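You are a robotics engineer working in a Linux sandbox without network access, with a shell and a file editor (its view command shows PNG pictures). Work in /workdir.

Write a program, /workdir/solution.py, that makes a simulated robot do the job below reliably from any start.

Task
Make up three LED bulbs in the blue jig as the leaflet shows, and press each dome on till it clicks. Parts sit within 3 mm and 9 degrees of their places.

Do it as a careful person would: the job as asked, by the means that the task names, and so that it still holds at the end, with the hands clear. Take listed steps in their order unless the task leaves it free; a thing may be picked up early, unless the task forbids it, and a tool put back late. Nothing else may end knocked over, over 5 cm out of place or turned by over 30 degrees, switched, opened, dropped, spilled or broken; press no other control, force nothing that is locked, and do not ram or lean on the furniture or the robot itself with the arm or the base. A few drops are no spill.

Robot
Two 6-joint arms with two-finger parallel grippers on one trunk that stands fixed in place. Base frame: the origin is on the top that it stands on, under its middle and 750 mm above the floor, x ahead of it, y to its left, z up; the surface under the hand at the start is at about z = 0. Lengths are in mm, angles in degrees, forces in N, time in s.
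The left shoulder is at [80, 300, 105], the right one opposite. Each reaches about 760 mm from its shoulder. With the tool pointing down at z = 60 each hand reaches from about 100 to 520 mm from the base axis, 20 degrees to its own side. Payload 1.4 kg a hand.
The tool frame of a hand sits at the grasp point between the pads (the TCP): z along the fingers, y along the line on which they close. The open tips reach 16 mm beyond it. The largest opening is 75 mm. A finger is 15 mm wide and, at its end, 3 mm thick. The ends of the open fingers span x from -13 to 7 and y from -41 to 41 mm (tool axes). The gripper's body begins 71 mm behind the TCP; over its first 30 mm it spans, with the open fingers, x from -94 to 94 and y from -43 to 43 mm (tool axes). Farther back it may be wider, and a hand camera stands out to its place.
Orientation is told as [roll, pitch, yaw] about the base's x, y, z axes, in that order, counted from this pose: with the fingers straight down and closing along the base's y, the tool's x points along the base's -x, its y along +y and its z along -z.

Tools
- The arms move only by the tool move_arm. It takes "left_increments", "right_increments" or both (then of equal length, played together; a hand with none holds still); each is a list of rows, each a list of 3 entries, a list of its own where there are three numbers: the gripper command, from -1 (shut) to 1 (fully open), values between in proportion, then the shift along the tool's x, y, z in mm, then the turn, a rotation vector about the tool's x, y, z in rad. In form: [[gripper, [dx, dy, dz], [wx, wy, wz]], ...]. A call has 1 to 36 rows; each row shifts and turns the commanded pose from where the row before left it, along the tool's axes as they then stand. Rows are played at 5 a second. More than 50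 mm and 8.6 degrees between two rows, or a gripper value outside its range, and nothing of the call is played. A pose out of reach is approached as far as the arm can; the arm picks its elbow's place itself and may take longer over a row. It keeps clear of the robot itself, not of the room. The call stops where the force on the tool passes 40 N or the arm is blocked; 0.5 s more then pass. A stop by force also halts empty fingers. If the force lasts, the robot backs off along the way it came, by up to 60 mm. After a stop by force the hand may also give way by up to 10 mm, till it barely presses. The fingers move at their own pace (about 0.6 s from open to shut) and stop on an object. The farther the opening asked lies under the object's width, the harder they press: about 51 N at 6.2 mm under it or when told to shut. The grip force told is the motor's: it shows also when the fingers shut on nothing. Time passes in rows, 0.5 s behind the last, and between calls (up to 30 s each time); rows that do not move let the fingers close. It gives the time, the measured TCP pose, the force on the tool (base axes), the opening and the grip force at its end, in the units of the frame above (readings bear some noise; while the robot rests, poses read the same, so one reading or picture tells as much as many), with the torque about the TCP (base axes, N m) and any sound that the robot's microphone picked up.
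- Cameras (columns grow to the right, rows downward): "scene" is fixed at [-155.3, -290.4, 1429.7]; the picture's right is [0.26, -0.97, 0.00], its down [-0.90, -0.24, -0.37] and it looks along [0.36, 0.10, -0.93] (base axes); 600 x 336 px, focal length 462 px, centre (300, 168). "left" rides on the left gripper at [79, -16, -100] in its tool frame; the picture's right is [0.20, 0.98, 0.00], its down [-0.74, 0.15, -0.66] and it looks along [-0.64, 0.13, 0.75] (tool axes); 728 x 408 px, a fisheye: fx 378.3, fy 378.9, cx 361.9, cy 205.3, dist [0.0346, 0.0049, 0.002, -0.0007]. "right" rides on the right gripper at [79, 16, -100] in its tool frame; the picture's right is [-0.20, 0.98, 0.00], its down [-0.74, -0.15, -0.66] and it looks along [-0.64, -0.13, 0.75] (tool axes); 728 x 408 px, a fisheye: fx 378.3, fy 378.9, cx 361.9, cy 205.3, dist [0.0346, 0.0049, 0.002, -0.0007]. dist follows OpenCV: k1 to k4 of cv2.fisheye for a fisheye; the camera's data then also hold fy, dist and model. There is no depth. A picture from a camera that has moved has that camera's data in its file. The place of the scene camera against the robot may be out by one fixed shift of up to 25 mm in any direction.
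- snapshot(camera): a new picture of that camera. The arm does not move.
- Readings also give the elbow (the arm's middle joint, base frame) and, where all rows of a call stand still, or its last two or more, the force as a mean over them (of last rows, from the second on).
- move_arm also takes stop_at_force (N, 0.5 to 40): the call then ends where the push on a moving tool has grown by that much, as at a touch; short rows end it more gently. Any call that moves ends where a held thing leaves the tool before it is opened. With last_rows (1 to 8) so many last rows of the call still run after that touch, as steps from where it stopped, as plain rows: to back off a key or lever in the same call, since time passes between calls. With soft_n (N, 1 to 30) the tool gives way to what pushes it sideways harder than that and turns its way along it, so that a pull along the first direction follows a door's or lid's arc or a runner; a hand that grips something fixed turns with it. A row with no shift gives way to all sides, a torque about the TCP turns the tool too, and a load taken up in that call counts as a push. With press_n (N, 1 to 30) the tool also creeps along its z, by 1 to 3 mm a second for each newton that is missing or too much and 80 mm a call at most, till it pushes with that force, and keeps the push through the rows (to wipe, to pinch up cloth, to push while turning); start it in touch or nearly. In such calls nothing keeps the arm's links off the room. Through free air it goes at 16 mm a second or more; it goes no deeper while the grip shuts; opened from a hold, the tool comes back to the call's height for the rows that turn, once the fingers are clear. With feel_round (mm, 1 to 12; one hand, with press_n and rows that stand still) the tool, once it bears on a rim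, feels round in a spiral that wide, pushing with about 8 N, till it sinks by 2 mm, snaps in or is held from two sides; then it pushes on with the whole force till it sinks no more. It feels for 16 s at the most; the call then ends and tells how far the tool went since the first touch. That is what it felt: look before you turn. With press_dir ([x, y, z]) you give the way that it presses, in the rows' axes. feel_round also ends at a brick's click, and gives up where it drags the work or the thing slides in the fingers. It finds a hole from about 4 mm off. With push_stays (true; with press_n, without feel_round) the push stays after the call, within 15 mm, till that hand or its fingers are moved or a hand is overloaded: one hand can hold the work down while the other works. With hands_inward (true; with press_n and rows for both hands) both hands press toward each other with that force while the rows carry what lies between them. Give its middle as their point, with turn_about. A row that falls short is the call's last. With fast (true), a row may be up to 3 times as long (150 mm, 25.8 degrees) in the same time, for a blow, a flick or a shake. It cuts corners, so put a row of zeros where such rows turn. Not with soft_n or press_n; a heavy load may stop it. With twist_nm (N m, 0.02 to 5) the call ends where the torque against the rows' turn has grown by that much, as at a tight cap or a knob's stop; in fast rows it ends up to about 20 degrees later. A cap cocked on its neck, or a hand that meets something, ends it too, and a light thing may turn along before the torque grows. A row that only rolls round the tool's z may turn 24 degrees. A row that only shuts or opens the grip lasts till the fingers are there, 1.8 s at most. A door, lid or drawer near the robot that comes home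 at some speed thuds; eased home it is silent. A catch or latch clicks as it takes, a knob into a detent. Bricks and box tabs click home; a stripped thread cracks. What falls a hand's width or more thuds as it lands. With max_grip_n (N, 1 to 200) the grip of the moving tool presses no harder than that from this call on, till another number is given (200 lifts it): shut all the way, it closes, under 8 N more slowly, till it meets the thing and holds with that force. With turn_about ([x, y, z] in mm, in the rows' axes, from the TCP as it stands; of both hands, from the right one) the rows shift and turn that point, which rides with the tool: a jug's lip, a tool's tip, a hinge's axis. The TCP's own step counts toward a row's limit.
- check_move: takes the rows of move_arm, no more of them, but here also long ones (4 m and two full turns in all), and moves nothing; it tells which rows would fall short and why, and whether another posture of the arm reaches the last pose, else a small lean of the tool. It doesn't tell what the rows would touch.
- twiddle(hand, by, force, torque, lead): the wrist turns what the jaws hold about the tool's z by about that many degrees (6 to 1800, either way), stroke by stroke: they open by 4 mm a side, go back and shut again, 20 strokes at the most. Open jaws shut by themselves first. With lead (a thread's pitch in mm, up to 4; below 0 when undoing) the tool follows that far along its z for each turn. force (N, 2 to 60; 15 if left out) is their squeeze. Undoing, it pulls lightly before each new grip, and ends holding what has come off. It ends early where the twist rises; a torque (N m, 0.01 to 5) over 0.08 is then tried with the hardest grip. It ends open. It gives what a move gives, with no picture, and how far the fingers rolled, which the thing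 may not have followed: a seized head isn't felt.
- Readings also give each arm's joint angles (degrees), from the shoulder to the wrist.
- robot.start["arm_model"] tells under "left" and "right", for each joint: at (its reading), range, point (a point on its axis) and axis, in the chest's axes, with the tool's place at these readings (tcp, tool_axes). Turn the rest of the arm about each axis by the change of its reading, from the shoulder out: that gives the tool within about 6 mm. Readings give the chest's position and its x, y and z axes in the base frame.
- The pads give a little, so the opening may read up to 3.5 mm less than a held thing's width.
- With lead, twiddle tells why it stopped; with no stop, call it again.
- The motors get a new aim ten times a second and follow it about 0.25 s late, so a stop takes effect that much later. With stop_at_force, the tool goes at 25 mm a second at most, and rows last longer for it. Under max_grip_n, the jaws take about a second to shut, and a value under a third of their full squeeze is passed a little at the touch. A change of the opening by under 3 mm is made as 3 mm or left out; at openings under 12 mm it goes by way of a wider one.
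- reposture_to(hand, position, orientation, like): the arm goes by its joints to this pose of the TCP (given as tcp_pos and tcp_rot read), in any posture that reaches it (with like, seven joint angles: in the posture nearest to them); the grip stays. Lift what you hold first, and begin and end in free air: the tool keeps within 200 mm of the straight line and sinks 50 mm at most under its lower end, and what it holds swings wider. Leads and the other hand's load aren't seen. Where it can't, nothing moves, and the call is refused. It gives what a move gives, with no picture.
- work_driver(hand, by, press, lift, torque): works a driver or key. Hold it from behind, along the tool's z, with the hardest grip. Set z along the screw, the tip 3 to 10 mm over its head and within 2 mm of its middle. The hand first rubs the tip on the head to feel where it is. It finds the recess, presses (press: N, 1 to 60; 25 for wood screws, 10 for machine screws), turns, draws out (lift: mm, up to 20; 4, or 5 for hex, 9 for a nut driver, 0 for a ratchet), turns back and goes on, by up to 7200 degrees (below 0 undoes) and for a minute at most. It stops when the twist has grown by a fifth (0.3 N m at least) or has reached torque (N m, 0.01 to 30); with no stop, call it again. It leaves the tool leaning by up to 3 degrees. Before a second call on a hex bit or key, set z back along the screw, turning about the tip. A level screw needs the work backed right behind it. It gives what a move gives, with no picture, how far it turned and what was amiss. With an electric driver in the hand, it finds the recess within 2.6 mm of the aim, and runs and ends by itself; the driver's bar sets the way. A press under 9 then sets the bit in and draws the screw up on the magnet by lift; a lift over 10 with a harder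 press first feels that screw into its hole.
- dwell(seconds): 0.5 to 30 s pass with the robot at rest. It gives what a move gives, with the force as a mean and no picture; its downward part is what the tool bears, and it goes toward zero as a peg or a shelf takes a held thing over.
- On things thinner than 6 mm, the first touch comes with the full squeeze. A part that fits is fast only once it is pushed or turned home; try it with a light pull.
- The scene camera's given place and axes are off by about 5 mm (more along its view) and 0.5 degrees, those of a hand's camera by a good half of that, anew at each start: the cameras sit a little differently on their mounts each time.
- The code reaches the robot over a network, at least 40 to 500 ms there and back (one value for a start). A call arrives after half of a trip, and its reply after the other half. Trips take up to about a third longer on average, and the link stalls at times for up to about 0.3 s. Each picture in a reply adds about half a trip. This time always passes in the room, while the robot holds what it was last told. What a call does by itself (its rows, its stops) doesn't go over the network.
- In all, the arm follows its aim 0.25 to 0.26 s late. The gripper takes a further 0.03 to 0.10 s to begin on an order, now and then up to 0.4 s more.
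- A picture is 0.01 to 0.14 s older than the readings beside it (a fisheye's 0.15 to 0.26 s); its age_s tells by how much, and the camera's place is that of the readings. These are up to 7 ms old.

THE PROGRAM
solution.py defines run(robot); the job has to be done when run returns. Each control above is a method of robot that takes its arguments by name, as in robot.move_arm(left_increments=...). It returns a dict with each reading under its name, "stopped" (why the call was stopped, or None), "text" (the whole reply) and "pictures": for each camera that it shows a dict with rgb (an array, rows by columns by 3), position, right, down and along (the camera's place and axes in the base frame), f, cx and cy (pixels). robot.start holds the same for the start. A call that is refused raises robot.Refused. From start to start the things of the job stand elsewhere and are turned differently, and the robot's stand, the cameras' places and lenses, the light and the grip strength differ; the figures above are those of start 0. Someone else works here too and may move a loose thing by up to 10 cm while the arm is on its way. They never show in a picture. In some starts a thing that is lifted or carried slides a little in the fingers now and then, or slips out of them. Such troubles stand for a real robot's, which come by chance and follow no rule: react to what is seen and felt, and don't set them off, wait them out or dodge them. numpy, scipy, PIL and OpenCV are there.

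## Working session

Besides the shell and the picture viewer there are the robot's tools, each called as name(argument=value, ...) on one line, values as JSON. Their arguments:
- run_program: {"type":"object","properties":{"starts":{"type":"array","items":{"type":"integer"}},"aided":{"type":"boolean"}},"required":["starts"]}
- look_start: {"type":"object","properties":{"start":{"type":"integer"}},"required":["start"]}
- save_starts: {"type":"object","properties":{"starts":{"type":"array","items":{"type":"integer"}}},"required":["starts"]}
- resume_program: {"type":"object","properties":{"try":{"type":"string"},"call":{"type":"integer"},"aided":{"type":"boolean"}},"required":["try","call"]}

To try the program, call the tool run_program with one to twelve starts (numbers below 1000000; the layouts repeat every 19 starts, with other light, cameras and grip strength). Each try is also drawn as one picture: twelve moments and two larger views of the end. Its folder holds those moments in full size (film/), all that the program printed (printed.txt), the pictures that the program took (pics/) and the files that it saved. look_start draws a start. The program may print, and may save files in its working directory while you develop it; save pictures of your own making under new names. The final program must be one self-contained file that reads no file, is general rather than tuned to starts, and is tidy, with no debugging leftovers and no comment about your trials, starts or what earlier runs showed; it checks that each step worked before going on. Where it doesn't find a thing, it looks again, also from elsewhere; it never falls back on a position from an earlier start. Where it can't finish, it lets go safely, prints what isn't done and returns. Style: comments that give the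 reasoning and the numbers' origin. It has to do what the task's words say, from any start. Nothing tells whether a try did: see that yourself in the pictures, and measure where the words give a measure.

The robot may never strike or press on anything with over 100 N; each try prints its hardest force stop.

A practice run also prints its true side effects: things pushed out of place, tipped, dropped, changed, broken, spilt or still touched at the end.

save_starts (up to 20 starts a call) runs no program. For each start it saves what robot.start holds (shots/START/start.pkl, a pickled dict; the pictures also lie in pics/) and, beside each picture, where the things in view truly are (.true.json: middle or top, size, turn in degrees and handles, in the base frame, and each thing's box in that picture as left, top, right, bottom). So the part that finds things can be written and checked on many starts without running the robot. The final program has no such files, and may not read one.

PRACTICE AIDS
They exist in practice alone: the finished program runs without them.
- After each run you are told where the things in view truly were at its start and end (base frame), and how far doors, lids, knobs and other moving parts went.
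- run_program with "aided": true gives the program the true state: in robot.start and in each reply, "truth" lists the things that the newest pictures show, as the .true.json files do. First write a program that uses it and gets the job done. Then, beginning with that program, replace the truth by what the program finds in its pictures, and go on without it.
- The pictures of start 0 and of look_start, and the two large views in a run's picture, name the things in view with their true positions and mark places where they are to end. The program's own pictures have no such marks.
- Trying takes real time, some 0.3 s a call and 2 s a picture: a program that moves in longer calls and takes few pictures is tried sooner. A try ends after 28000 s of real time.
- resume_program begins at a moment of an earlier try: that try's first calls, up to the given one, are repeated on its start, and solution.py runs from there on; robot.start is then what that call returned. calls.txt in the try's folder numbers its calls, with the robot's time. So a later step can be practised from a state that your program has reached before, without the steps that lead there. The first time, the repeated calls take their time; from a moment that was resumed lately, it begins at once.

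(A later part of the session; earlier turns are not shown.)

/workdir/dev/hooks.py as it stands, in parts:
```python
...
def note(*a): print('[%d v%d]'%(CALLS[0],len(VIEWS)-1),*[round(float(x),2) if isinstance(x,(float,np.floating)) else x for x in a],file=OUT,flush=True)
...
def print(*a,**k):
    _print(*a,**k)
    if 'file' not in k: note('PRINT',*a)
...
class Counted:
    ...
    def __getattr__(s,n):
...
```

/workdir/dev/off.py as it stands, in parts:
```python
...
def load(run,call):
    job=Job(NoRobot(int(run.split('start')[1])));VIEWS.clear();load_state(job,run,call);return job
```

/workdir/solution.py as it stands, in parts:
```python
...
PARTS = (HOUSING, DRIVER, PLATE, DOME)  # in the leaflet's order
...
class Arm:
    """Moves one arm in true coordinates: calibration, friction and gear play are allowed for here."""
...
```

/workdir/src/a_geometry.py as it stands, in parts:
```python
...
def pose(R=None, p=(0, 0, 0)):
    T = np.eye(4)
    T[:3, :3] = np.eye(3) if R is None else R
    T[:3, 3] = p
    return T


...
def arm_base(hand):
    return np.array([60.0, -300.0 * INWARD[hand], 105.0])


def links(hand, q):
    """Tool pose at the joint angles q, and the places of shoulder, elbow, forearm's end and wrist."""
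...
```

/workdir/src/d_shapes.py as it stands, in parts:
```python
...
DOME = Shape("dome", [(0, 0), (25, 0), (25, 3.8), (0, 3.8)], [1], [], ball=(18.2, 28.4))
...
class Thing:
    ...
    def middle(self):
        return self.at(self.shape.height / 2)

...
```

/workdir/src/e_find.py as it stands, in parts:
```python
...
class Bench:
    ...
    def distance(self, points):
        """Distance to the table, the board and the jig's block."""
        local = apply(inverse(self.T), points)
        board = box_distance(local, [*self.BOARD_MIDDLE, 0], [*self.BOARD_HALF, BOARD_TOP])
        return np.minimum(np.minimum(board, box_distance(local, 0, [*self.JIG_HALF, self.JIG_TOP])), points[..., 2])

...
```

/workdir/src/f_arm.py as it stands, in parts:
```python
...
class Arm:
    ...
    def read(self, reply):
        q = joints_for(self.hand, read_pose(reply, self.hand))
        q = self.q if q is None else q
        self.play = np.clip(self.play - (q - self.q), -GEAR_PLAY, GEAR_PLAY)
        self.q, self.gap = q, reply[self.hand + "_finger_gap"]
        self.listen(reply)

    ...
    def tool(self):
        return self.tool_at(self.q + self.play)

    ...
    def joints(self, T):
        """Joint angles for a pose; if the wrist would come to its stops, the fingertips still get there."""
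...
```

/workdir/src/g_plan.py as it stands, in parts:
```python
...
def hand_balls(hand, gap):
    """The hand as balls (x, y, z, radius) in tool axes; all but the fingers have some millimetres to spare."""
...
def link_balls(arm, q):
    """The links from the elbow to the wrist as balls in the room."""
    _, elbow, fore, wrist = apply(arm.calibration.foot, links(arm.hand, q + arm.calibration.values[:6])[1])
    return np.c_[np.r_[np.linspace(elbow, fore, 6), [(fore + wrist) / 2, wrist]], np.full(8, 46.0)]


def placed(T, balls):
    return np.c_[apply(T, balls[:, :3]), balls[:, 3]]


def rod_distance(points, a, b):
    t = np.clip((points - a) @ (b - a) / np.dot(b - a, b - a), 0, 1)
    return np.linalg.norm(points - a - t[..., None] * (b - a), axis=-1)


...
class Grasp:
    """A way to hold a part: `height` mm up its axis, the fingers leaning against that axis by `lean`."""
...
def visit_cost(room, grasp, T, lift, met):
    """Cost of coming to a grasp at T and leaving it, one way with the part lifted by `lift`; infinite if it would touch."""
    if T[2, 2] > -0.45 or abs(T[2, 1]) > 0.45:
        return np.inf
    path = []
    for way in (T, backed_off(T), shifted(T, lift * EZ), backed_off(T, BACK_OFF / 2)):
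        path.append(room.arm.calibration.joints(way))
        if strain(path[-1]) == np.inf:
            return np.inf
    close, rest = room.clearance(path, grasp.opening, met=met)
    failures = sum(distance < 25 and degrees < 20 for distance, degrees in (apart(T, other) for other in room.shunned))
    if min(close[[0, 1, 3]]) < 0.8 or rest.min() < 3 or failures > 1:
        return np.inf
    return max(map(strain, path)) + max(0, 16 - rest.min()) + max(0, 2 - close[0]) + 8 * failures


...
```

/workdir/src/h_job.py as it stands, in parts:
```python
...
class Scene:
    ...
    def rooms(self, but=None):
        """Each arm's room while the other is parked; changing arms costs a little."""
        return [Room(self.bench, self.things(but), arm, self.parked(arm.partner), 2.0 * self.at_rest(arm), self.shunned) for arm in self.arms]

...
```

```bash
cd /workdir && cat src/i_work.py
```

```text
# ------------------------------------------------------------------- the job

ARRIVAL = 15.0  # mm above the first possible touch at which a part arrives from a swing
HOVER = 6.0     # and at which it is lined up
STEP = 8.0      # mm by which the command runs ahead of a sinking part; blocked, that makes a push of about 4 N
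HOME = 3.0      # mm within which a part counts as down on its seat; the lowest ledge that it can catch on is 6 mm up
# Where a part is aimed, in mm outward and sideways from its seat. The fits have about 1 mm of play. A hand that is blocked
# skids outward, which helps a part in only if it touches on the inner side.
AIMS = (((-1.1, 0), (-2.2, -0.6), (-0.4, 0.6)), ((-1.4, 0), (-1.4, -1.4), (-1.4, 1.4)))
TWISTS = (6, 6, 6, -12, -12, -6, -6)  # steps in degrees by which a housing feels for the slots, which forgive about 4


class Carry:
    """One arm carries out one transfer."""

    def __init__(self, scene, plan):
        self.scene, self.plan, self.arm, self.shape = scene, plan, plan.arm, plan.part.shape
        self.grip, self.returning = GRIPS[self.shape], False

    def part(self):
        """The held part as it stands in the room."""
        return Thing(self.shape, self.arm.tool @ self.arm.held.T)

    def tool_for(self, T):
        return T @ inverse(self.arm.held.T)

    def height(self, home):
        return self.part().T[2, 3] - home[2, 3]

    def holding(self):
        return self.arm.held is not None and abs(self.arm.gap - self.plan.grasp.width + 1) < 4

    def take(self):
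        scene, arm, part = self.scene, self.arm, self.plan.part
        arm.opening = self.plan.grasp.opening
        scene.travel(arm, backed_off(self.plan.take))
        view, seen = scene.look(arm), Thing(self.shape, part.T)
        fit(seen, [view], [2, 2, 0.5, 1, 1, 1], scene.things(part))
        sure = belief(seen, [view], scene.things(part))
        note("take", self.shape.name, arm.hand, self.plan.grasp.lean, part.middle, part.tilt, nudge_from(part.T, seen.T), sure)
        if sure < 0.45:
            scene.confirm(part)
            raise Mishap("the %s is not where it was" % self.shape.name)
        T = seen.T @ inverse(part.T) @ self.plan.take
        arm.ease([backed_off(T, 4)], pace=5.0)
        if arm.reach(T, within=1.6) > 4:
            raise Mishap("the fingers met something")
        arm.grip(0, self.grip.force)
        note("gap", arm.gap, self.plan.grasp.width, nudge_from(T, arm.tool))
        scene.lose(part)
        scene.views = []
        # The fingers push the part to the middle between them.
        T = inverse(arm.tool) @ seen.T
        arm.held = Thing(self.shape, shifted(T, -apply(T, self.plan.grasp.height * EZ)[1] * EY))
        if not self.holding():
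            raise Mishap("the fingers missed the %s" % self.shape.name)
        arm.ease([shifted(arm.tool, 18 * EZ)], pace=5.0)

    def study(self, others=()):
        """Takes a picture and measures how the part sits in the fingers, where it may have slid or swung."""
        arm = self.arm
        view, axes = arm.look(self.scene.grain), arm.tool[:3, :3]
        if not self.holding():
            raise Mishap("the %s slipped out" % self.shape.name)
        part = self.part()
        fit(part, [view], [0.6, 0.4, 0.6, 0.3, 0.3 if self.shape is DOME else 0.8, 0.3], others, (4, 3, 2, 1.5), axes)
        # One picture tells little about distance, so it has to favour another hold clearly.
        rated = [(max(edge_belief(part, [view], others) + 0.14, 0.45), part)]
        for slide, swing in product((0, 4, 8, 12, 16), (0, -12, 12)):
            if slide > 8 and max(sure for sure, _ in rated) > 0.65:
                break
            part = Thing(self.shape, shifted(turned(self.part().T, turn(axes[:, 1], swing), apply(arm.tool, PINCH)), -slide * EZ))
            fit(part, [view], [2.5, 0.5, 2.5, 0.3, 6, 0.3], others, axes=axes)
            rated.append((edge_belief(part, [view], others), part))
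        part = max(rated, key=lambda pair: pair[0])[1]
        note("held", nudge_from(arm.held.T, inverse(arm.tool) @ part.T), np.array([pair[0] for pair in rated]))
        arm.held.T = inverse(arm.tool) @ part.T
        return view

    def move_over(self, T, height, touching=True):
        self.arm.ease([self.tool_for(shifted(T, height * EZ))], pace=2.5, touching=touching)

    def dip(self, T, outward):
        """Like a lid: dips the outer edge into the step, slides it up to the wall, which centres it, and levels the part."""
        def askew(out, height, tilt=6):  # 6 degrees lower the edge by a good 2 mm
            return self.tool_for(pose(turn(level(outward + 90), tilt) @ T[:3, :3], T[:3, 3] + out * level(outward) + height * EZ))

        ledge = self.grip.ledge
        self.arm.ease([askew(0, self.grip.entry + 4), askew(0, ledge + 4), askew(-2, ledge + 3.5), askew(-2, ledge + 0.5)], 1.5, touching=True)
        if self.height(T) < ledge + 4:
            self.arm.ease([askew(5, ledge + 0.5)] * 2 + [askew(5, ledge - 1.5, 5), askew(3, 0, 0)], 1.0, touching=True)
            note("  dip", nudge_from(T, self.part().T))

    def lower(self, home, aims):
        """Lowers the part step by step, at the next aim if it meets something; tells whether it got home."""
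        outward, twists = bearing(home[:3, 3] - arm_base(self.arm.hand)), list(TWISTS)
        for k, (out, aside) in enumerate(aims):
            # Rubbing would only drag the housing along, since it rocks in its holder. So the part is lifted off between tries.
            offset = out * level(outward) + aside * level(outward + 90)
            if k:
                self.move_over(shifted(home, offset), self.height(home) + 5.5, touching=False)
            if self.grip.ledge:
                self.dip(shifted(home, offset), outward)
            for _ in range(16):
                aim = max(self.height(home) - STEP, 0)
                self.move_over(shifted(home, offset), aim)
                height = self.height(home)
                note("  push", k, len(twists), nudge_from(home, self.part().T))
                if height > self.grip.entry + 5 and height - aim > HOME or apart(home, self.part().T)[0] > height + 8:
                    return False  # it does not sit in the fingers as was thought
                if height < HOME:
                    self.move_over(shifted(home, offset), -3)
                    return True
                if height - aim > HOME:
                    if not (self.shape is HOUSING and 7 < height < 13.5):  # the pins rest on the holder 11 mm above home
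                        break
                    if not twists:
                        raise Mishap("the pins did not find the slots")
                    home = home @ pose(turn(EZ, twists.pop(0)))
        return False

    def let_go(self):
        self.arm.grip(self.plan.grasp.opening)
        self.arm.held = None
        self.arm.ease([backed_off(self.arm.tool)], pace=6.0)

    def set_down(self, T):
        """Puts the part down on the bench at T and finds where it has come to rest."""
        scene, arm = self.scene, self.arm
        scene.travel(arm, self.tool_for(shifted(T, ARRIVAL * EZ)))
        self.study()
        arm.reach(self.tool_for(shifted(T, HOVER * EZ)), within=3.0, tries=2)
        self.move_over(T, -1.5)
        scene.last_seen = self.part().middle
        self.let_go()
        scene.look(arm)
        scene.spot(self.shape, scene.last_seen, 50)

    def put_back(self):
        """Returns the part to where it was; at a second try with the hand as it took it, which is sure to be within reach."""
        T = self.plan.take @ self.arm.held.T if self.returning else self.plan.part.T
        self.returning, floor = True, self.plan.part.T[2, 3] - lowest(self.shape, self.plan.part.T[:3, :3])
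        self.set_down(pose(T[:3, :3], [*T[:2, 3], floor + lowest(self.shape, T[:3, :3])]))

    def line_up(self, home, nest):
        """Brings the part just above its seat, measuring both in the same picture; returns the seat's pose."""
        view = self.study([nest])
        fit(nest, [view], [1, 1, 0, 0, 0, 0], [self.part()], reaches=(4, 3, 2, 1.5))
        note("  nest", nest.T[:2, 3] - home[:2, 3], np.array(support(nest, [view], [self.part()])))
        home = pose(home[:3, :3], [*nest.T[:2, 3], home[2, 3]])
        self.arm.reach(self.tool_for(shifted(home, (self.grip.entry + HOVER) * EZ)), within=2.5, tries=3)
        return home

    def press_home(self):
        """Presses the dome ever harder till it clicks; a push fit takes up to about 25 N."""
        arm = self.arm
        for _ in range(3):
            start = arm.tool
            for force in range(5, 36, 3):
                # Gear play lets the reading sink by up to 12 mm; more means that the dome slides through the fingers.
                if arm.clicked or start[2, 3] - arm.tool[2, 3] > 14:
                    break
                arm.press(force, arm.held.at(0))
                note("  press", force, nudge_from(start, arm.tool), arm.clicked)
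            arm.press(0, arm.held.at(0))
            if arm.clicked:
                return
            # Let go, it settles square on its seat.
            arm.grip(FULL_GAP)
            arm.reach(start, within=2.0)
            arm.grip(0, self.grip.force)

    def insert(self):
        """Puts the part into its bulb and lets go of it."""
        arm, home, bulb = self.arm, self.plan.part_at, self.plan.goal.met
        nest, above = Thing(bulb[:2][-1].shape, bulb[:2][-1].T), self.grip.entry + ARRIVAL
        self.scene.travel(arm, self.tool_for(shifted(home, above * EZ)))
        arm.clicked = False
        for aims in 2 * AIMS:
            home = self.line_up(home, nest)
            if self.lower(home, aims):
                break
            self.move_over(home, above)
        else:
            raise Mishap("the %s did not go in" % self.shape.name)
        if self.shape is DOME:
            self.press_home()
        self.let_go()


class Job:
    def __init__(self, robot):
        self.scene, self.carry = Scene(robot), None
        self.vain_searches = dict.fromkeys(PARTS, 0)

    def seats(self, shape):
        """A goal for each holder that is ready for this kind of part. The holders' slots run along the jig."""
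        grip, R = GRIPS[shape], self.scene.bench.T[:3, :3] @ turn(EZ, 90)
        return [Goal(pose(R, bulb[0].at(grip.seat)), grip.entry + ARRIVAL, bulb, keyed=shape is HOUSING)
                for bulb in self.scene.bulbs if len(bulb) == PARTS.index(shape) + 1]

    def free_spots(self, part):
        """Poses on the bare board with room for the hand, nearest the jig first."""
        bench = self.scene.bench
        spots = apply(bench.T, grid(np.arange(-75, 170, 40), np.arange(-400, 401, 50), BOARD_TOP))
        room = np.min([thing.distance(spots + 8 * EZ) for thing in self.scene.things(part)], 0)
        spots = spots[(room > 50) & (bench.distance(spots + 60 * EZ) > 45) & (np.linalg.norm(spots - part.middle, axis=1) > 50 * (part.tilt < 6))]
        return [pose(p=spot) for spot in sorted(spots, key=lambda spot: np.linalg.norm(spot - bench.T[:3, 3]))]

    def detour(self, part, seats):
        """A transfer to a place on the board from which the part can go on: upright if that is possible, else lying."""
        shape, rooms, spots = part.shape, self.scene.rooms(), self.free_spots(part)
        tilts = (0,) if shape is HOUSING or part.tilt < 50 else (0, 20, -20, 40, -40)  # from there a flat part drops upright
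        upright = []
        for T in spots:
            onward = best_transfer(self.scene.rooms(part), Thing(shape, T), [Goal(goal.T, goal.lift, goal.met) for goal in seats])
            if onward:
                upright.append(Goal(T, tilts=tilts, cost=onward.cost))
            if len(upright) == 12:
                break
        plan = best_transfer(rooms, part, upright) if upright else None
        lying = [Goal(T, tilts=(FALLEN[shape], -FALLEN[shape]), cost=0.01 * np.linalg.norm(T[:3, 3] - upright[0].T[:3, 3]))
                 for T in spots if upright and part.tilt > 50]
        while lying and not plan:
            plan = best_transfer(rooms, part, lying)
            if not plan:
                break
            lying.remove(plan.goal)
            if not best_transfer(self.scene.rooms(part), Thing(shape, plan.part_at), upright):
                plan = None
        return plan

    def next_transfer(self, shape):
        scene, seats = self.scene, self.seats(shape)
        # Far parts go first: only one arm reaches them, and they should get the holder on that side.
        parts = sorted((part for part in scene.loose if part.shape is shape), key=lambda part: -abs(part.middle[1]))
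        for part in parts:
            if part.tilt < 6 and (shape is not HOUSING or scene.find_pins(part)):
                plan = best_transfer(scene.rooms(), part, seats)
                if plan:
                    return plan
        for part in parts:
            plan = self.detour(part, seats)
            if plan:
                return plan
        scene.shunned.clear()
        for part in parts:
            scene.confirm(part)
        raise Mishap("no %s within reach" % shape.name)

    def take_stock(self, shape, seat, views, fastened):
        """Counts a part as seated if the pictures show it so, as loose if they show it askew; tells whether they show it."""
        part, home = self.scene.inspect(shape, seat, views)
        if home and fastened:
            seat.met.append(part if shape is HOUSING else Thing(shape, seat.T))
        elif part:
            self.scene.loose.append(part)
        return part is not None

    def find_lost(self, shape):
        """Looks for all that is missing of the parts still to come, since the hand could run into them."""
        scene = self.scene
        for seat in self.seats(shape):
            if scene.missing(shape) and np.linalg.norm(seat.T[:2, 3] - scene.last_seen[:2]) < 70:
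                self.take_stock(shape, seat, scene.watch(seat.T[:3, 3], 90.0), fastened=shape is not DOME)
        for kind in PARTS[PARTS.index(shape):]:
            needed = kind is shape and not any(part.shape is shape for part in scene.loose)
            while scene.missing(kind) and self.vain_searches[kind] < 1 + 2 * needed:
                self.vain_searches[kind] += not scene.seek(kind)

    def advance(self, shape):
        """Brings one part of this kind a step nearer to its seat."""
        self.find_lost(shape)
        if not self.seats(shape):
            return
        plan = self.next_transfer(shape)
        note("PLAN", shape.name, plan.arm.hand, plan.cost, "lean", plan.grasp.lean, "h", plan.grasp.height, plan.part.middle, plan.part.tilt, "->", plan.part_at[:3, 3], angle(plan.part_at[:3, 2], EZ))
        self.carry = Carry(self.scene, plan)
        self.carry.take()
        if plan.goal.met:
            self.carry.insert()
            self.scene.last_seen = plan.part_at[:3, 3]
            self.take_stock(shape, plan.goal, [self.scene.look(plan.arm)], fastened=shape is not DOME or plan.arm.clicked)
        else:
            self.carry.set_down(plan.part_at)
        self.carry = None
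        checkpoint(self)

    def recover(self):
        """After a mishap: puts back what is still held, and leaves the hand empty and clear."""
        if self.carry is None:
            return
        carry, arm = self.carry, self.carry.arm
        self.scene.shunned += [carry.plan.take, carry.plan.put]
        if arm.held is not None:
            self.scene.last_seen = carry.part().middle
        if carry.holding():
            arm.ease([shifted(arm.tool, 25 * EZ)], pace=5.0)
        if carry.holding():
            carry.put_back()
        else:
            carry.let_go()
        self.carry = None

    def attempt(self, step, *arguments):
        try:
            self.recover()
            step(*arguments)
        except Mishap as mishap:
            print("Setback:", mishap)

    def work(self):
        scene = self.scene
        for higher in (0, 15, 30):
            if scene.bench is None:
                self.attempt(scene.survey, higher)
                checkpoint(self)
        if scene.bench is None:
            print("Not done: no bulb was made.")
            return
        for shape in PARTS:
            for _ in range(15):
                if self.seats(shape):
                    self.attempt(self.advance, shape)
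        for arm in 2 * scene.arms:
            self.attempt(scene.park, arm)
        for name, bulb in zip(("left", "middle", "right"), scene.bulbs):
            if len(bulb) <= len(PARTS):
                print("Not done: the %s bulb lacks its %s." % (name, ", ".join(shape.name for shape in PARTS[len(bulb) - 1:])))


def run(robot):
    Job(robot).work()
```

```bash
cd /workdir && cat dev/t38.py dev/off.py dev/hooks.py dev/e31.py dev/brief.py; ls runs | tail -20
```

```text
exec(open('/workdir/dev/off.py').read())
job=load('037_start60',275);sc=job.scene
part=min([p for p in sc.loose],key=lambda p:p.middle[0]);print(part.middle,part.axis,sc.bench.T[:3,3],[(t.shape.name,t.middle.round()) for t in sc.things() if np.linalg.norm(t.middle-part.middle)<150])
room=sc.rooms()[1];frame=pose(p=part.T[:3,3])
for lean in range(-60,70,10):
    g=Grasp(DOME,16,lean);out=[]
    for h in HEADINGS:
        T=g.tool(frame,h);qs=[room.arm.calibration.joints(w) for w in (T,backed_off(T),shifted(T,15*EZ))]
        if min(map(joint_room,qs))>0:
            cl,re=room.clearance(qs,g.opening,met=[part])
            if re.min()>-12: out.append('%d:j%d c%.0f r%.0f,%.0f%s'%(h,min(map(joint_room,qs)),cl[:2].min(),re[0],re[1],'*' if visit_cost(room,g,T,15,[part])<np.inf else ''))
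    print(lean,*out)
"""offline job from a checkpoint: job=load('025_start0',349)"""
exec(open('/workdir/dev/lib.py').read())
import os,re;os.chdir('/tmp')
exec(open("/workdir/dev/hooks.py").read());print=_print;note=lambda *a:_print(*a)
class NoRobot:
    Refused=Exception
    def __init__(s,n): s.start=pickle.load(open('/workdir/shots/%d/start.pkl'%(n%19),'rb'))
def load(run,call):
    job=Job(NoRobot(int(run.split('start')[1])));VIEWS.clear();load_state(job,run,call);return job


# ---- development hooks
import pickle,os,time,traceback
np.set_printoptions(precision=2,suppress=True,linewidth=200)
NOW=[0];VIEWS=[];LOG=[];CALLS=[0];OUT=open('log.txt','w');TRUTH=[None];JOB=[None];RESUME=None
def note(*a): print('[%d v%d]'%(CALLS[0],len(VIEWS)-1),*[round(float(x),2) if isinstance(x,(float,np.floating)) else x for x in a],file=OUT,flush=True)
_print=print
def print(*a,**k):
    _print(*a,**k)
    if 'file' not in k: note('PRINT',*a)
_look=Arm.look
def _l(self,*a,**k):
    v=_look(self,*a,**k);v.index=len(VIEWS);v.marks=[];v.truth=TRUTH[0];v.call=CALLS[0];VIEWS.append(v)
    for o in VIEWS[:-30]: o._steepness=o._edge_map=None;o._masks={}
    return v
Arm.look=_l
_fit=fit
def fit(thing,views,*a,**k):
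    _fit(thing,views,*a,**k)
    if len(views)==1 and hasattr(views[0],'marks'): views[0].marks.append((thing.shape.name,thing.T.copy()))
class Counted:
    def __init__(s,r):
        s._r=r;s.start=r.start;s.Refused=r.Refused
        if len(r.start.get('pictures',{}))<3: s.start=dict(r.start,pictures=pickle.load(open('/workdir/shots/0/start.pkl','rb'))['pictures'])
    def __getattr__(s,n):
        f=getattr(s._r,n)
        def g(**k):
            CALLS[0]+=1;r=f(**k);s.last=r;NOW[0]=r.get('time');TRUTH[0]=r.get('truth')
            for key in r:
                if not key.startswith(('left_','right_','chest')) and 'joints allow' not in key and key not in('taken','time','stopped','text','pictures','truth'): note('KEY',key,r[key])
            if r.get('stopped'): note('STOPPED',r['stopped'])
            return r
        return g
def vdict(v): return dict(rgb=cv2.imencode('.png',v.rgb)[1],hand=v.hand,q=v.q,gap=v.gap,nudge=v.nudge,T=v.T,focal=v.focal,centre=v.centre,dist=v.dist,marks=v.marks,truth=v.truth,call=v.call)
STATES={}
def dump():
    pickle.dump(dict(views=[vdict(v) for v in VIEWS],cal={v.hand:(v.calibration.values,v.calibration.given_mount) for v in VIEWS},states=STATES,log=LOG),open('views.pkl','wb'))
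SHAPES={s.name:s for s in (*PARTS,HOLDER,CUP,PEDESTAL)}
def checkpoint(job):
    sc=job.scene
    if sc.bench is None: return
    th=lambda t:None if t is None else dict(t.__dict__,shape=t.shape.name,views=[v.index for v in t.views])
    if 'grain' not in STATES: STATES['grain']=(sc.grain.detail,sc.grain.weight,sc.grain.corner)
    STATES[CALLS[0]]=pickle.dumps(dict(vain={k.name:v for k,v in job.vain_searches.items()},n=len(VIEWS),holders=[th(t) for t in sc.bench.holders],loose=[th(t) for t in sc.loose],bulbs=[[th(t) for t in b] for b in sc.bulbs],views=[v.index for v in sc.views],
        rest={k:v for k,v in sc.__dict__.items() if k not in('arms','loose','bulbs','views','grain','bench')},
        arms=[dict({k:v for k,v in a.__dict__.items() if k not in('robot','partner','calibration','held','reply')},held=th(a.held)) for a in sc.arms]))
    note('CHECKPOINT',CALLS[0],'cpu %.0f'%time.process_time(),'sim',NOW[0])
def load_state(job,run,call):
    D=pickle.load(open('/workdir/runs/%s/views.pkl'%run,'rb'));S=pickle.loads(D['states'][call]);sc=job.scene;cal={}
    for a in sc.arms:
        v,a.calibration.given_mount=D['cal'][a.hand];a.calibration.set(v);cal[a.hand]=a.calibration
    for i,d in enumerate(D['views'][:S['n']]):
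        v=View(dict(rgb=cv2.imdecode(d['rgb'],1),f=d['focal'][0],fy=d['focal'][1],cx=d['centre'][0],cy=d['centre'][1],dist=d['dist']),cal[d['hand']],d['q'],d['gap']);v.nudge=d['nudge'];v.place();v.index=i;v.marks=d['marks'];v.truth=d['truth'];v.call=d['call'];VIEWS.append(v)
    def th(d):
        if d is None: return None
        t=Thing(SHAPES[d['shape']],d['T']);t.__dict__.update({k:v for k,v in d.items() if k!='shape'});t.views=[VIEWS[i] for i in t.views];return t
    CALLS[0]=call;sc.grain=Grain(*D['states']['grain']);sc.bench=Bench([th(t) for t in S['holders']]);sc.loose=[th(t) for t in S['loose']];sc.bulbs=[[h]+[th(t) for t in b if t['shape']!='holder'] for h,b in zip(sc.bench.holders,S['bulbs'])]
    sc.views=[VIEWS[i] for i in S['views']];sc.__dict__.update(S['rest'])
    for a,d in zip(sc.arms,S['arms']): d['held']=th(d['held']);a.__dict__.update(d)
    job.vain_searches.update({SHAPES[k]:v for k,v in S.get('vain',{}).items()})
def rd(a): r=a.reply;return np.array(r[a.hand+'_contact_force'])
def run(robot):
    job=Job(Counted(robot))
    if RESUME: load_state(job,*RESUME)
    try: job.work()
    except Exception:
        note('CRASH',traceback.format_exc());raise
    finally: dump()

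def trial(self,home,way,out,aside):
    outward=bearing(home[:3,3]-arm_base(self.arm.hand));tilt,back,fwd,level_h=way
    def at(o,h,t): return self.tool_for(pose(turn(level(outward+90),t)@home[:3,:3],home[:3,3]+(o+out)*level(outward)+aside*level(outward+90)+h*EZ))
    self.arm.ease([at(0,self.grip.entry+4,tilt)],pace=2.5)
    self.arm.ease([at(0,12,tilt),at(back,11.5,tilt),at(back,level_h,tilt)],pace=1.5,touching=True);e0=nudge_from(home,self.part().T)
    self.arm.ease([at(fwd,level_h,tilt),at(fwd,level_h,tilt),at(fwd,level_h-2,tilt*.8),at(fwd/2,0,0)],pace=1.0,touching=True)
    e=nudge_from(home,self.part().T)
    self.move_over(home,self.grip.entry+ARRIVAL)
    return e[2]<HOME,e0,e
_insert=Carry.insert
def insert(self):
    arm, home, bulb = self.arm, self.plan.part_at, self.plan.goal.met
    nest, above = Thing(bulb[:2][-1].shape, bulb[:2][-1].T), self.grip.entry + ARRIVAL
    self.scene.travel(arm, self.tool_for(shifted(home, above * EZ)))
    for way in ((6,-3,4,8),(8,-3,6,7.5)):
      for out in (-1.5,0,1.2):
        res=[]
        for aside in (-1.2,0,1.2,2.4):
            home=self.line_up(home,nest);ok,e0,e=trial(self,home,way,out,aside);res.append('%s(%.1f,%.1f,%.1f>%.1f,%.1f,%.1f)'%('OK' if ok else '--',*e0[:3],*e[:3]))
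        _print(way,'out',out,*res,flush=True)
    raise Done
class Done(Exception): pass
Carry.insert=insert
_run=run
def run(robot):
    try: _run(robot)
    except Done: pass
"""brief.py RUN [from_call [to_call]]: compact log"""
import re,sys
lo,hi=[int(a) for a in sys.argv[2:4]]+[0,10**6][len(sys.argv[2:4]):]
line=[]
def flush():
    if line: print('   ',' '.join(line));line.clear()
sq=lambda s:re.sub(r'\s+',' ',s).replace('[ ','[').replace(' ]',']')
for l in open('/workdir/runs/%s/log.txt'%sys.argv[1]):
    m=re.match(r'\[(\d+) v(-?\d+)\]',l)
    if m and not lo<=int(m.group(1))<=hi: continue
    if '  push' in l:
        k=re.search(r'push (\d) (\d) \[(.*)\]',l);v=[float(x) for x in k.group(3).split()];line.append('%s%s(%.1f,%.1f,%.1f)'%(k.group(1),'t'*(7-int(k.group(2))>0),*v[:3]))
    elif '  dip' in l: line.append('dip%.1f'%float(re.search(r'dip \[(.*)\]',l).group(1).split()[2]))
    elif '  press' in l: line.append('p'+l.split()[3])
    elif '] held ' in l: k=re.findall(r'\[(.*?)\]',l);v=[float(x) for x in k[1].split()];b=[float(x) for x in k[2].split()];line.append('v%s h(%.1f,%.1f,%.1f,%.0f°|%.2f,%.2f)'%(m.group(2),*v[:3],v[4],b[0]-.14,max(b[1:])))
    elif ' nest ' in l: line.append('n'+sq(l.split('nest')[1]).strip())
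    elif ' gap ' in l: line.append('gap'+l.split()[3])
    elif '] take ' in l: line.append('v%s take%s'%(m.group(2),sq(l[l.rindex('['):]).strip()))
    elif ' inspect ' in l: line.append('v%s insp '%m.group(2)+' '.join(l.split()[-3:]))
    elif 'heard snap' in l: line.append('SNAP')
    elif 'reach [' in l or 'CHECKPOINT' in l or 'calibrated' in l: pass
    else: flush();print(sq(l)[:330])
flush()
032_start44
033_start30
034_start26
034_start28
034_start29
034_start32
034_start33
034_start35
034_start41
034_start46
035_start41
036_start41
037_start38
037_start39
037_start42
037_start43
037_start50
037_start51
037_start55
037_start60
```

```bash
cd /workdir && python3 dev/t38.py; python3 dev/brief.py 037_start60 275 2000; python3 dev/brief.py 034_start41 270 2000 | tail -30
```

```text
[ 175.43 -259.2    35.4 ] [-0.02 -0.02  1.  ] [ 263.27 -136.05    0.  ] [('pedestal', array([ 256., -346.,   16.])), ('dome', array([ 175., -259.,   35.])), ('holder', array([ 264., -231.,   45.])), ('housing', array([ 265., -231.,   72.])), ('driver board', array([ 264., -231.,   94.])), ('lamp plate', array([ 264., -231.,   99.])), ('dome', array([ 264., -231.,  123.]))]
-60 105:j3 c-31 r-1,1 270:j9 c-31 r-10,-3
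-50 90:j3 c-14 r-2,4 105:j6 c-14 r5,7 120:j9 c-14 r-1,-2
-40 90:j6 c-8 r6,1 105:j9 c7 r8,15* 120:j10 c7 r-5,3 285:j10 c3 r-1,8 300:j8 c-5 r-2,14 315:j5 c-6 r-5,1
-30 90:j9 c6 r2,-0 105:j11 c9 r4,11* 120:j11 c8 r-8,2 285:j11 c3 r-3,5 300:j10 c-0 r5,11 315:j9 c0 r-5,0
-20 75:j11 c5 r-8,-6 90:j12 c9 r2,5 105:j12 c9 r-1,7 120:j12 c8 r-9,2 285:j12 c5 r-6,4 300:j12 c4 r3,10 315:j11 c4 r-6,0
-10 75:j14 c7 r-9,-2 90:j13 c9 r1,8 105:j13 c9 r-5,5 120:j12 c8 r-9,2 285:j12 c7 r-7,4 300:j13 c6 r-3,5 315:j13 c8 r-5,2
0 75:j15 c9 r-8,-0 90:j14 c9 r-6,2 105:j13 c9 r-7,4 120:j11 c8 r-9,3 285:j12 c9 r-7,4 300:j14 c8 r-7,3 315:j15 c8 r-5,2
10 75:j16 c9 r-11,-5 90:j14 c9 r-11,-3 105:j11 c9 r-7,4 120:j9 c8 r-8,4 285:j10 c9 r-7,5 300:j13 c8 r-9,2 315:j15 c8 r-12,-5
20 105:j8 c9 r-7,5 120:j3 c8 r-7,6 285:j7 c8 r-6,6 300:j10 c8 r-8,2
30 105:j1 c9 r-6,5 300:j5 c8 r-9,2
40
50
60
    v57 insp 0.72 0.51 0.52
[275 v57] PLAN dome right 31.12 lean -40 h 16.0 [175.43 -259.2 35.4] 1.47 -> [388.8 -184.71 12.] 0.0 
    v58 take[0. 0.26 0.05 0.01 0. -0.] 0.86
[278 v58] KEY right hand out of reach, approached as far as the arm can row 8 (row 8: the arm would meet the robot's body; short by 3.0 mm and 0.0 degrees) 
[278 v58] PRINT Setback: right hand out of reach, approached as far as the arm can 
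[281 v58] PLAN dome right 39.16 lean -40 h 16.0 [175.43 -259.2 35.4] 1.47 -> [388.27 -134.71 12.] 0.0 
    v59 take[-0.03 0.12 -0.13 0. 0. -0.] 0.87
[284 v59] KEY right hand out of reach, approached as far as the arm can row 8 (row 8: the arm would meet the robot's body; short by 4.0 mm and 1.0 degrees) 
[284 v59] PRINT Setback: right hand out of reach, approached as far as the arm can 
[292 v61] confirm dome 0.67 [174.61 -258.75 36.35] 8.23 
[292 v61] PRINT Setback: no dome within reach 
[296 v63] confirm dome 0.69 [174.72 -259.66 35.96] 5.01 
[296 v63] PRINT Setback: no dome within reach 
[296 v63] PLAN dome right 29.18 lean -20 h 16.0 [174.72 -259.66 35.96] 5.01 -> [387.73 -84.72 12.] 0.0 
    v64 take[0.44 1.03 -0.33 0.03 -0. 0.] 0.87 gap54.9 v65 h(-1.0,0.3,-0.5,-0°|0.87,0.87)
[312 v66] spot dome [387.95 -84.11 37.81] [390. -86. 36.] t0 0.87 [389. -81. 32.] t82 0.64 
[317 v68] confirm dome 0.77 [389.25 -85.92 35.47] 2.25 
[317 v68] PLAN dome left 3.06 lean 30 h 16.0 [389.25 -85.92 35.47] 2.25 -> [263.31 -136.04 100.] 0.0 
    v69 take[0.01 -0.05 -0.01 -0.3 0.06 -0.01] 0.73 gap55.5 v70 h(-1.2,0.4,-0.1,0°|0.71,0.72) n[0.19 -0.25] [0.54] dip1.9 0(1.8,-1.8,1.9) p5 p8 p11 p14 SNAP p17 v71 insp 0.81 2.21 0.74
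    v57 insp 0.55 0.65 2.13
[270 v57] PLAN lamp plate right 1.6 lean 10 h 9.3 [255.54 -421.5 25.99] 1.4 -> [263.17 -136.42 93.] 0.0 
    v58 take[0.07 0.08 0.06 1.02 0.03 -0.] 0.73 gap16.4 v59 h(0.2,-0.5,0.5,0°|0.76,0.75) n[-0.57 0.12] [0.67] 0(-0.7,-1.0,11.5) 0(-0.9,-1.1,3.2) 0(-0.7,-1.0,0.5) v60 insp 0.63 1.93 0.26
[288 v60] PLAN lamp plate right 4.1 lean 10 h 9.3 [254.97 -346.6 25.89] 0.79 -> [263.94 -231.61 93.] 0.0 
    v61 take[0.03 0.2 -0.11 0.62 0.36 -0.] 0.73 gap16.4 v62 h(0.4,-0.5,0.2,-0°|0.77,0.77) n[0.81 0.34] [0.65] 0(-0.8,-0.6,14.4) 0(-0.2,-0.3,7.3) 0(3.7,-1.0,5.3) 1(1.5,-2.3,5.7) 2(2.1,1.3,5.5) 2(4.3,1.5,4.4) 3(2.9,-2.2,5.5) 4(2.4,1.4,5.0) 4(3.5,1.6,4.5) 5(3.8,2.6,5.0) v63 h(1.4,0.0,5.5,-2°|0.17,0.77) n[-0.2 -0.29] [0.67] 0(-0.4,-0.1,13.8) 0(-0.1,-0.2,7.1) 0(4.3,1.0,4.7) 1(-2.1,-0.4,2.2) v64 insp 0.59 1.62 0.51
[326 v64] PLAN dome right 12.96 lean -10 h 16.0 [160.29 -382.33 35.38] 1.1 -> [263.17 -136.42 100.] 0.0 
    v65 take[-0.2 -0.28 0.71 -0. 0. 0.] 0.87 gap55.6 v66 h(-0.3,-0.3,0.4,-0°|0.78,0.78) n[-0.5 0.48] [] 0(-0.5,-1.6,4.3) 0(0.3,0.1,2.2) p5 p8 p11 p14 p17 SNAP p20 v67 insp 0.67 1.04 0.09
[350 v67] PLAN dome right 2.15 lean 20 h 16.0 [399.36 -275.47 35.41] 0.7 -> [262.28 -41.45 100.] 0.0 
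    v68 take[-0.46 -0.03 0.29 0.16 0.08 0.] 0.66 gap55.2 v69 h(-0.6,-0.5,0.8,0°|0.55,0.62) n[-0.14 0.75] [0.65] 0(-0.9,-1.4,3.5) 0(0.2,0.4,1.6) p5 p8 p11 p14 SNAP p17 v70 insp 0.79 1.23 0.91
[373 v70] PLAN dome right 28.08 lean -20 h 16.0 [175.07 -259.65 35.51] 2.43 -> [388.56 -185.4 12.] 0.0 
    v71 take[-0.03 0.14 0.11 0.01 0. -0.] 0.87 gap55.2 v72 h(0.1,-0.4,-0.1,0°|0.87,0.87)
[388 v73] spot dome [389.17 -185.04 36.36] [388. -185. 36.] t0 0.87 [390. -190. 32.] t81 0.65 
[392 v75] confirm dome 0.72 [388.88 -185.38 35.54] 2.38 
[392 v75] PLAN dome right 4.21 lean 20 h 16.0 [388.88 -185.38 35.54] 2.38 -> [263.94 -231.61 100.] 0.0 
    v76 take[-0.19 0.04 0.08 0.09 -0.64 -0.02] 0.66 gap55.2 v77 h(-0.0,-0.6,0.2,0°|0.65,0.67) n[1.05 0.46] [0.61] 0(-2.0,-0.3,5.4) 0(-1.4,-0.2,1.7) p5 p8 p11 p14 SNAP p17 v78 insp 0.76 1.28 1.23
```

```bash
cd /workdir && cat > dev/t39.py <<'E'
exec(open('/workdir/dev/off.py').read())
job=load('037_start60',275);sc=job.scene
part=min([p for p in sc.loose],key=lambda p:p.middle[0])
room=sc.rooms()[1];frame=pose(p=part.T[:3,3]);arm=room.arm
for lean,h in ((-40,105),(-30,105),(-20,90),(-20,105),(-20,300),(-10,90),(-10,300),(0,90),(0,105),(0,300),(10,300)):
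    g=Grasp(DOME,16,lean);T=g.tool(frame,h);q=arm.calibration.joints(T)
    own=hand_balls('right',g.opening);balls=np.r_[placed(T,own),link_balls(arm,q)];p,r=balls[:,:3],balls[:,3]
    base=rod_distance(p,arm_base('right')*[1,1,0],arm_base('right'))-70-r
    sh,el=links('right',q)[1][:2];up=(rod_distance(p,sh,el)-48-r)[:-8]
    th=[(t.shape.name[:3],round((t.distance(p)-r).min(),1),(t.distance(p)-r).argmin()) for t in room.things if t is not part and (t.distance(p)-r).min()<12]
    print(lean,h,q.round(),'base %.1f'%base.min(),base.argmin(),len(own),own[min(base.argmin(),len(own)-1)],'upper %.1f'%up.min(),own[up.argmin()],th)
E
python3 dev/t39.py
```

```text
-40 105 [ 66.   7. 139.  67. 112. -33.] base 7.8 201 230 [ 19.86  53.06 -52.     0.  ] upper 12.2 [  88.   17. -110.   27.] []
-30 105 [ 62.  -4. 141.  66. 108. -40.] base 3.7 201 230 [ 19.86  53.06 -52.     0.  ] upper 7.8 [  7.  40. -73.  20.] []
-20 90 [ 50.  -9. 139.  65. 101. -39.] base 7.1 201 230 [ 19.86  53.06 -52.     0.  ] upper 11.5 [ 19.86  53.06 -52.     0.  ] [('hou', np.float64(8.7), np.int64(204)), ('hou', np.float64(1.6), np.int64(220)), ('lam', np.float64(9.4), np.int64(216)), ('dom', np.float64(1.6), np.int64(220))]
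-20 105 [ 56. -14. 143.  64. 103. -48.] base -1.2 223 230 [  7.  40. -73.  20.] upper 2.3 [  7.  40. -73.  20.] [('hou', np.float64(8.8), np.int64(220)), ('dom', np.float64(8.6), np.int64(220))]
-20 300 [-17. -11. 142.  65.  76.  41.] base 2.6 203 230 [ 19.86 -53.06 -52.     0.  ] upper 5.8 [  7. -40. -73.  20.] [('hou', np.float64(3.1), np.int64(223)), ('lam', np.float64(11.1), np.int64(223)), ('dom', np.float64(3.3), np.int64(223))]
-10 90 [ 44. -18. 142.  63.  96. -46.] base 1.0 223 230 [  7.  40. -73.  20.] upper 3.4 [  7.  40. -73.  20.] [('hou', np.float64(7.8), np.int64(204)), ('hou', np.float64(1.3), np.int64(216)), ('lam', np.float64(8.9), np.int64(216)), ('dom', np.float64(1.6), np.int64(216))]
-10 300 [-10. -21. 144.  64.  82.  49.] base -3.2 220 230 [  7. -40. -73.  20.] upper 0.2 [  7. -40. -73.  20.] [('hou', np.float64(3.8), np.int64(219)), ('lam', np.float64(11.4), np.int64(219)), ('dom', np.float64(4.0), np.int64(223))]
0 90 [ 35. -27. 145.  63.  89. -55.] base -6.0 223 230 [  7.  40. -73.  20.] upper -3.6 [  7.  40. -73.  20.] [('hou', np.float64(2.8), np.int64(212)), ('lam', np.float64(11.6), np.int64(212)), ('dom', np.float64(1.7), np.int64(212))]
0 105 [ 38. -30. 146.  64.  89. -68.] base -7.2 223 230 [  7.  40. -73.  20.] upper -3.6 [  7.  40. -73.  20.] [('hou', np.float64(6.5), np.int64(220)), ('dom', np.float64(5.6), np.int64(220))]
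0 300 [ -0. -28. 145.  63.  90.  59.] base -7.2 220 230 [  7. -40. -73.  20.] upper -3.8 [  7. -40. -73.  20.] [('hou', np.float64(3.8), np.int64(219)), ('dom', np.float64(2.7), np.int64(219))]
10 300 [ 12. -33. 146.  64.  99.  71.] base -9.0 220 230 [  7. -40. -73.  20.] upper -5.9 [  7. -40. -73.  20.] [('hou', np.float64(5.3), np.int64(215)), ('dom', np.float64(2.2), np.int64(215))]
```

```bash
cd /workdir && python3 dev/brief.py 037_start42 | cut -c1-260 | head -40; grep -l "left the\|slipped" runs/*/log.txt; grep -h "STOPPED" runs/03[1-7]*/log.txt | cut -c1-200
```

```text
[52 v24] found ho [483. 131. 45.] t1 0.97 ho [216. 82. 45.] t0 0.83 ho [332. 251. 45.] t0 0.77 dr [409. -31. 26.] t0 0.88 dr [436. 57. 25.] t0 0.88 dr [485. 201. 25.] t1 0.80 la [321. -473. 26.] t0 0.85 la [320. -398. 26.] t0 0.84 la [323. -548. 26.] t0 0.83 d
[52 v24] pins -87.12 0.4 
[52 v24] PLAN housing left 6.57 lean 30 h 56.0 [332.19 250.57 45.3] 0.61 -> [323.23 -92.36 40.] 0.0 
    v25 take[-0.26 -0.17 0.2 -0.32 0.35 0.] 0.79 gap54.0 v26 h(0.7,-0.3,-0.1,1°|0.78,0.77) n[-0.3 0.28] [] 0(-0.7,-0.2,14.5) 0(-1.0,-0.8,6.2) 0(-0.4,0.3,0.2) v27 insp 0.8 0.64 0.51
[72 v27] pins 8.95 1.13 
[72 v27] pins 86.91 0.03 
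[74 v28] pins 83.91 0.0 
[76 v29] pins 86.91 0.13 
[78 v30] pins 86.91 0.21 
[78 v30] PLAN housing right 4.97 lean 20 h 56.0 [216.17 81.97 45.4] 0.53 -> [325.26 -187.63 40.] 0.0 
    v31 take[0.22 0.52 -0.46 0.58 0.01 0.] 0.77 gap54.3 v32 h(-1.3,-0.5,0.1,0°|0.84,0.81) n[-0.36 -0.22] [0.91] 0(-0.3,-0.2,16.3) 0(1.2,-0.5,8.7) 0(0.9,0.0,0.2) v33 insp 0.78 0.52 0.31
[97 v33] pins 8.95 1.13 
[97 v33] PLAN housing left 6.76 lean 40 h 56.0 [483.42 130.91 45.46] 1.63 -> [448.12 -84.98 12.] 0.0 
    v34 take[-0.64 0.77 0. 0.46 0.82 0.01] 0.85 gap54.3
[106 v34] KEY stopped in row 8 (left hand) the held thing left the tool; the commanded pose is now the measured one 
[106 v34] STOPPED stopped in row 8 (left hand): the held thing left the tool; the commanded pose is now the measured one 
[106 v34] PRINT Setback: stopped in row 8 (left hand): the held thing left the tool; the commanded pose is now the measured one 
[111 v35] spot housing [474.5 -21.07 22.] [521. -77. 35.] t20 0.52 [437. 28. 32.] t74 0.84 
[116 v37] confirm housing 0.94 [436.84 28.4 32.2] 75.16 
[116 v37] PLAN housing right 7.53 lean -40 h 56.0 [436.84 28.4 32.2] 75.16 -> [250.26 -189.14 12.] 0.0 
    v38 take[0.45 -0.06 -0.08 0.04 -0.29 -0.03] 0.84 gap54.0 v39 h(0.6,-0.2,0.2,0°|0.14,0.25)
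[134 v40] spot housing [250.79 -188.86 44.75] 
[137 v41] spot housing [250.79 -188.86 22.] [249. -189. 45.] t1 0.73 
[142 v43] confirm housing 0.82 [248.84 -188.22 45.15] 0.83 
[142 v43] pins -42.11 0.39 
[142 v43] PLAN housing right 2.44 lean 20 h 56.0 [248.84 -188.22 45.15] 0.83 -> [327.22 -282.72 40.] 0.0 
    v44 take[-0.68 0.52 -0.2 0.47 0.81 0.] 0.75 gap54.3 v45 h(-0.9,-0.7,0.6,0°|0.78,0.78) n[-0.21 0.17] [0.9] 0(-1.9,-0.1,16.4) 0(-0.2,-0.1,9.0) 0(0.0,-0.1,1.6) v46 insp 0.74 0.68 0.3
[161 v46] PLAN driver board left 4.37 lean 30 h 18.0 [485.02 201.35 25.48] 1.42 -> [323.23 -92.36 80.] 0.0 
    v47 take[0.23 0.08 0.06 -1.3 -1.88 -0.06] 0.77 gap8.7 v48 h(-0.9,0.5,-0.7,-1°|0.74,0.74) n[0.44 0.13] [0.66] 0(-2.4,1.6,25.2) 0(-1.0,1.2,16.9) 0(-0.6,0.6,11.0) 0(-0.4,0.5,2.0) v49 insp 0.47 1.18 0.99
[182 v49] PLAN driver board right 4.79 lean 30 h 18.0 [435.92 56.7 25.33] 0.73 -> [327.22 -282.72 80.] 0.0 
    v50 take[0.59 0.32 -0.51 0.52 -1.2 -0.] 0.78 gap8.7 v51 h(-1.3,0.0,-0.5,-1°|0.78,0.79) n[0.73 0.25] [0.65] 0(-0.9,0.3,22.9) 0(-1.5,-0.4,13.0) 0(-1.7,-0.1,2.5) v52 insp 0.54 0.28 0.54
[202 v52] PLAN driver board right 4.18 lean 10 h 18.0 [409.39 -31.36 25.55] 1.0 -> [325.26 -187.63 80.] 0.0 
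    v53 take[0.31 -0.12 -0.66 -0.27 -0.43 -0.01] 0.83 gap8.7 v54 h(-0.7,-0.0,-0.4,-1°|0.87,0.87) n[0.24 0.56] [0.65] 0(-1.0,0.2,23.4) 0(-1.6,-0.0,14.8) 0(-1.0,-0.1,7.4) 0(-0.7,0.1,0.8) v55 insp 0.64 0.43 0.77
[222 v55] PLAN lamp plate right 1.14 lean 20 h 9.3 [322.77 -548.04 25.82] 0.71 -> [327.22 -282.72 93.] 0.0 
    v56 take[0.01 -0.06 0. 0.15 0.16 -0.] 0.69 gap16.8 v57 h(-0.0,0.3,-0.0,0°|0.64,0.64) n[0.23 0.45] [0.78] dip0.6 0(0.8,-0.8,0.3) v58 insp 0.59 1.09 0.5
[240 v58] PLAN lamp plate right 1.43 lean 20 h 9.3 [321.26 -473.1 25.7] 0.84 -> [325.26 -187.63 93.] 0.0 
    v59 take[-0.14 0.09 0.28 0.52 0.17 0.] 0.75 gap15.9 v60 h(0.1,0.3,0.1,0°|0.76,0.76) n[0.04 0.11] [0.68] dip0.9 0(-0.7,0.1,0.9) v61 insp 0.63 0.31 0.33
[259 v61] PLAN lamp plate right 1.4 lean 20 h 9.3 [319.63 -398.08 25.87] 0.99 -> [323.23 -92.36 93.] 0.0 
    v62 take[-0.19 -0.04 0.31 0.3 0.37 -0.] 0.67 gap15.9 v63 h(-0.6,0.3,0.1,0°|0.78,0.79) n[0.52 0.54] [0.66] dip1.0 0(-0.4,0.2,0.9) v64 insp 0.56 2.09 1.04
[277 v64] PLAN dome right 1.14 lean 20 h 16.0 [462.72 -577.07 35.74] 3.0 -> [327.22 -282.72 100.] 0.0 
runs/029_start19/log.txt
runs/037_start42/log.txt
[106 v34] STOPPED stopped in row 8 (left hand): the held thing left the tool; the commanded pose is now the measured one
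```

```bash
cd /workdir && python3 - <<'E'
import re
p='src/g_plan.py';s=open(p).read()
s=s.replace("if min(close[[0, 1, 3]]) < 0.8 or rest.min() < 3 or failures > 1:","if min(close[[0, 1, 3]]) < 0.8 or rest.min() < 1 or failures > 1:")
open(p,'w').write(s)
E
cat > dev/e40.py <<'E'

# ---- experiment: let one part of each kind fall in mid-swing
import random
DROP={};ARMED=[None];COUNT={}
_swing=Arm.swing
def swing(self,*a,**k):
    if self.held is not None:
        n=self.held.shape.name
        if not DROP:
            r=random.Random(int(abs(self.q[0])*1000))
            for s in PARTS: DROP[s.name]=(r.randrange(3),r.uniform(.1,.9))
        COUNT[n]=COUNT.get(n,-1)+1
        if COUNT[n]==DROP[n][0] and n in KINDS: ARMED[0]=(DROP[n][1],self)
    _swing(self,*a,**k)
Arm.swing=swing
KINDS=[s.name for s in PARTS]
def move_arm(s,**k):
    g=Counted.__getattr__(s,'move_arm')
    if not ARMED[0]: return g(**k)
    f,arm=ARMED[0];ARMED[0]=None;key=arm.hand+'_increments';rows=k[key];n=max(int(f*len(rows))-1,0)
    rows=[list(r) for r in rows[:n+3]]
    for r in rows[n:]: r[0]=min(1,2*(arm.gap+14)/75-1)
    g(**{key:rows});r=g(**{key:[[-1,[0,0,0],[0,0,0]]]*2});r['stopped']='the held thing left the tool (test)'
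    note('DROPPED',arm.held.shape.name,f,r[arm.hand+'_tcp_pos'])
    return r
Counted.move_arm=move_arm
E
cat src/*.py dev/hooks.py dev/e40.py > solution.py; python3 -c "import ast;ast.parse(open('/workdir/solution.py').read())"
```

```text
(no output)
```

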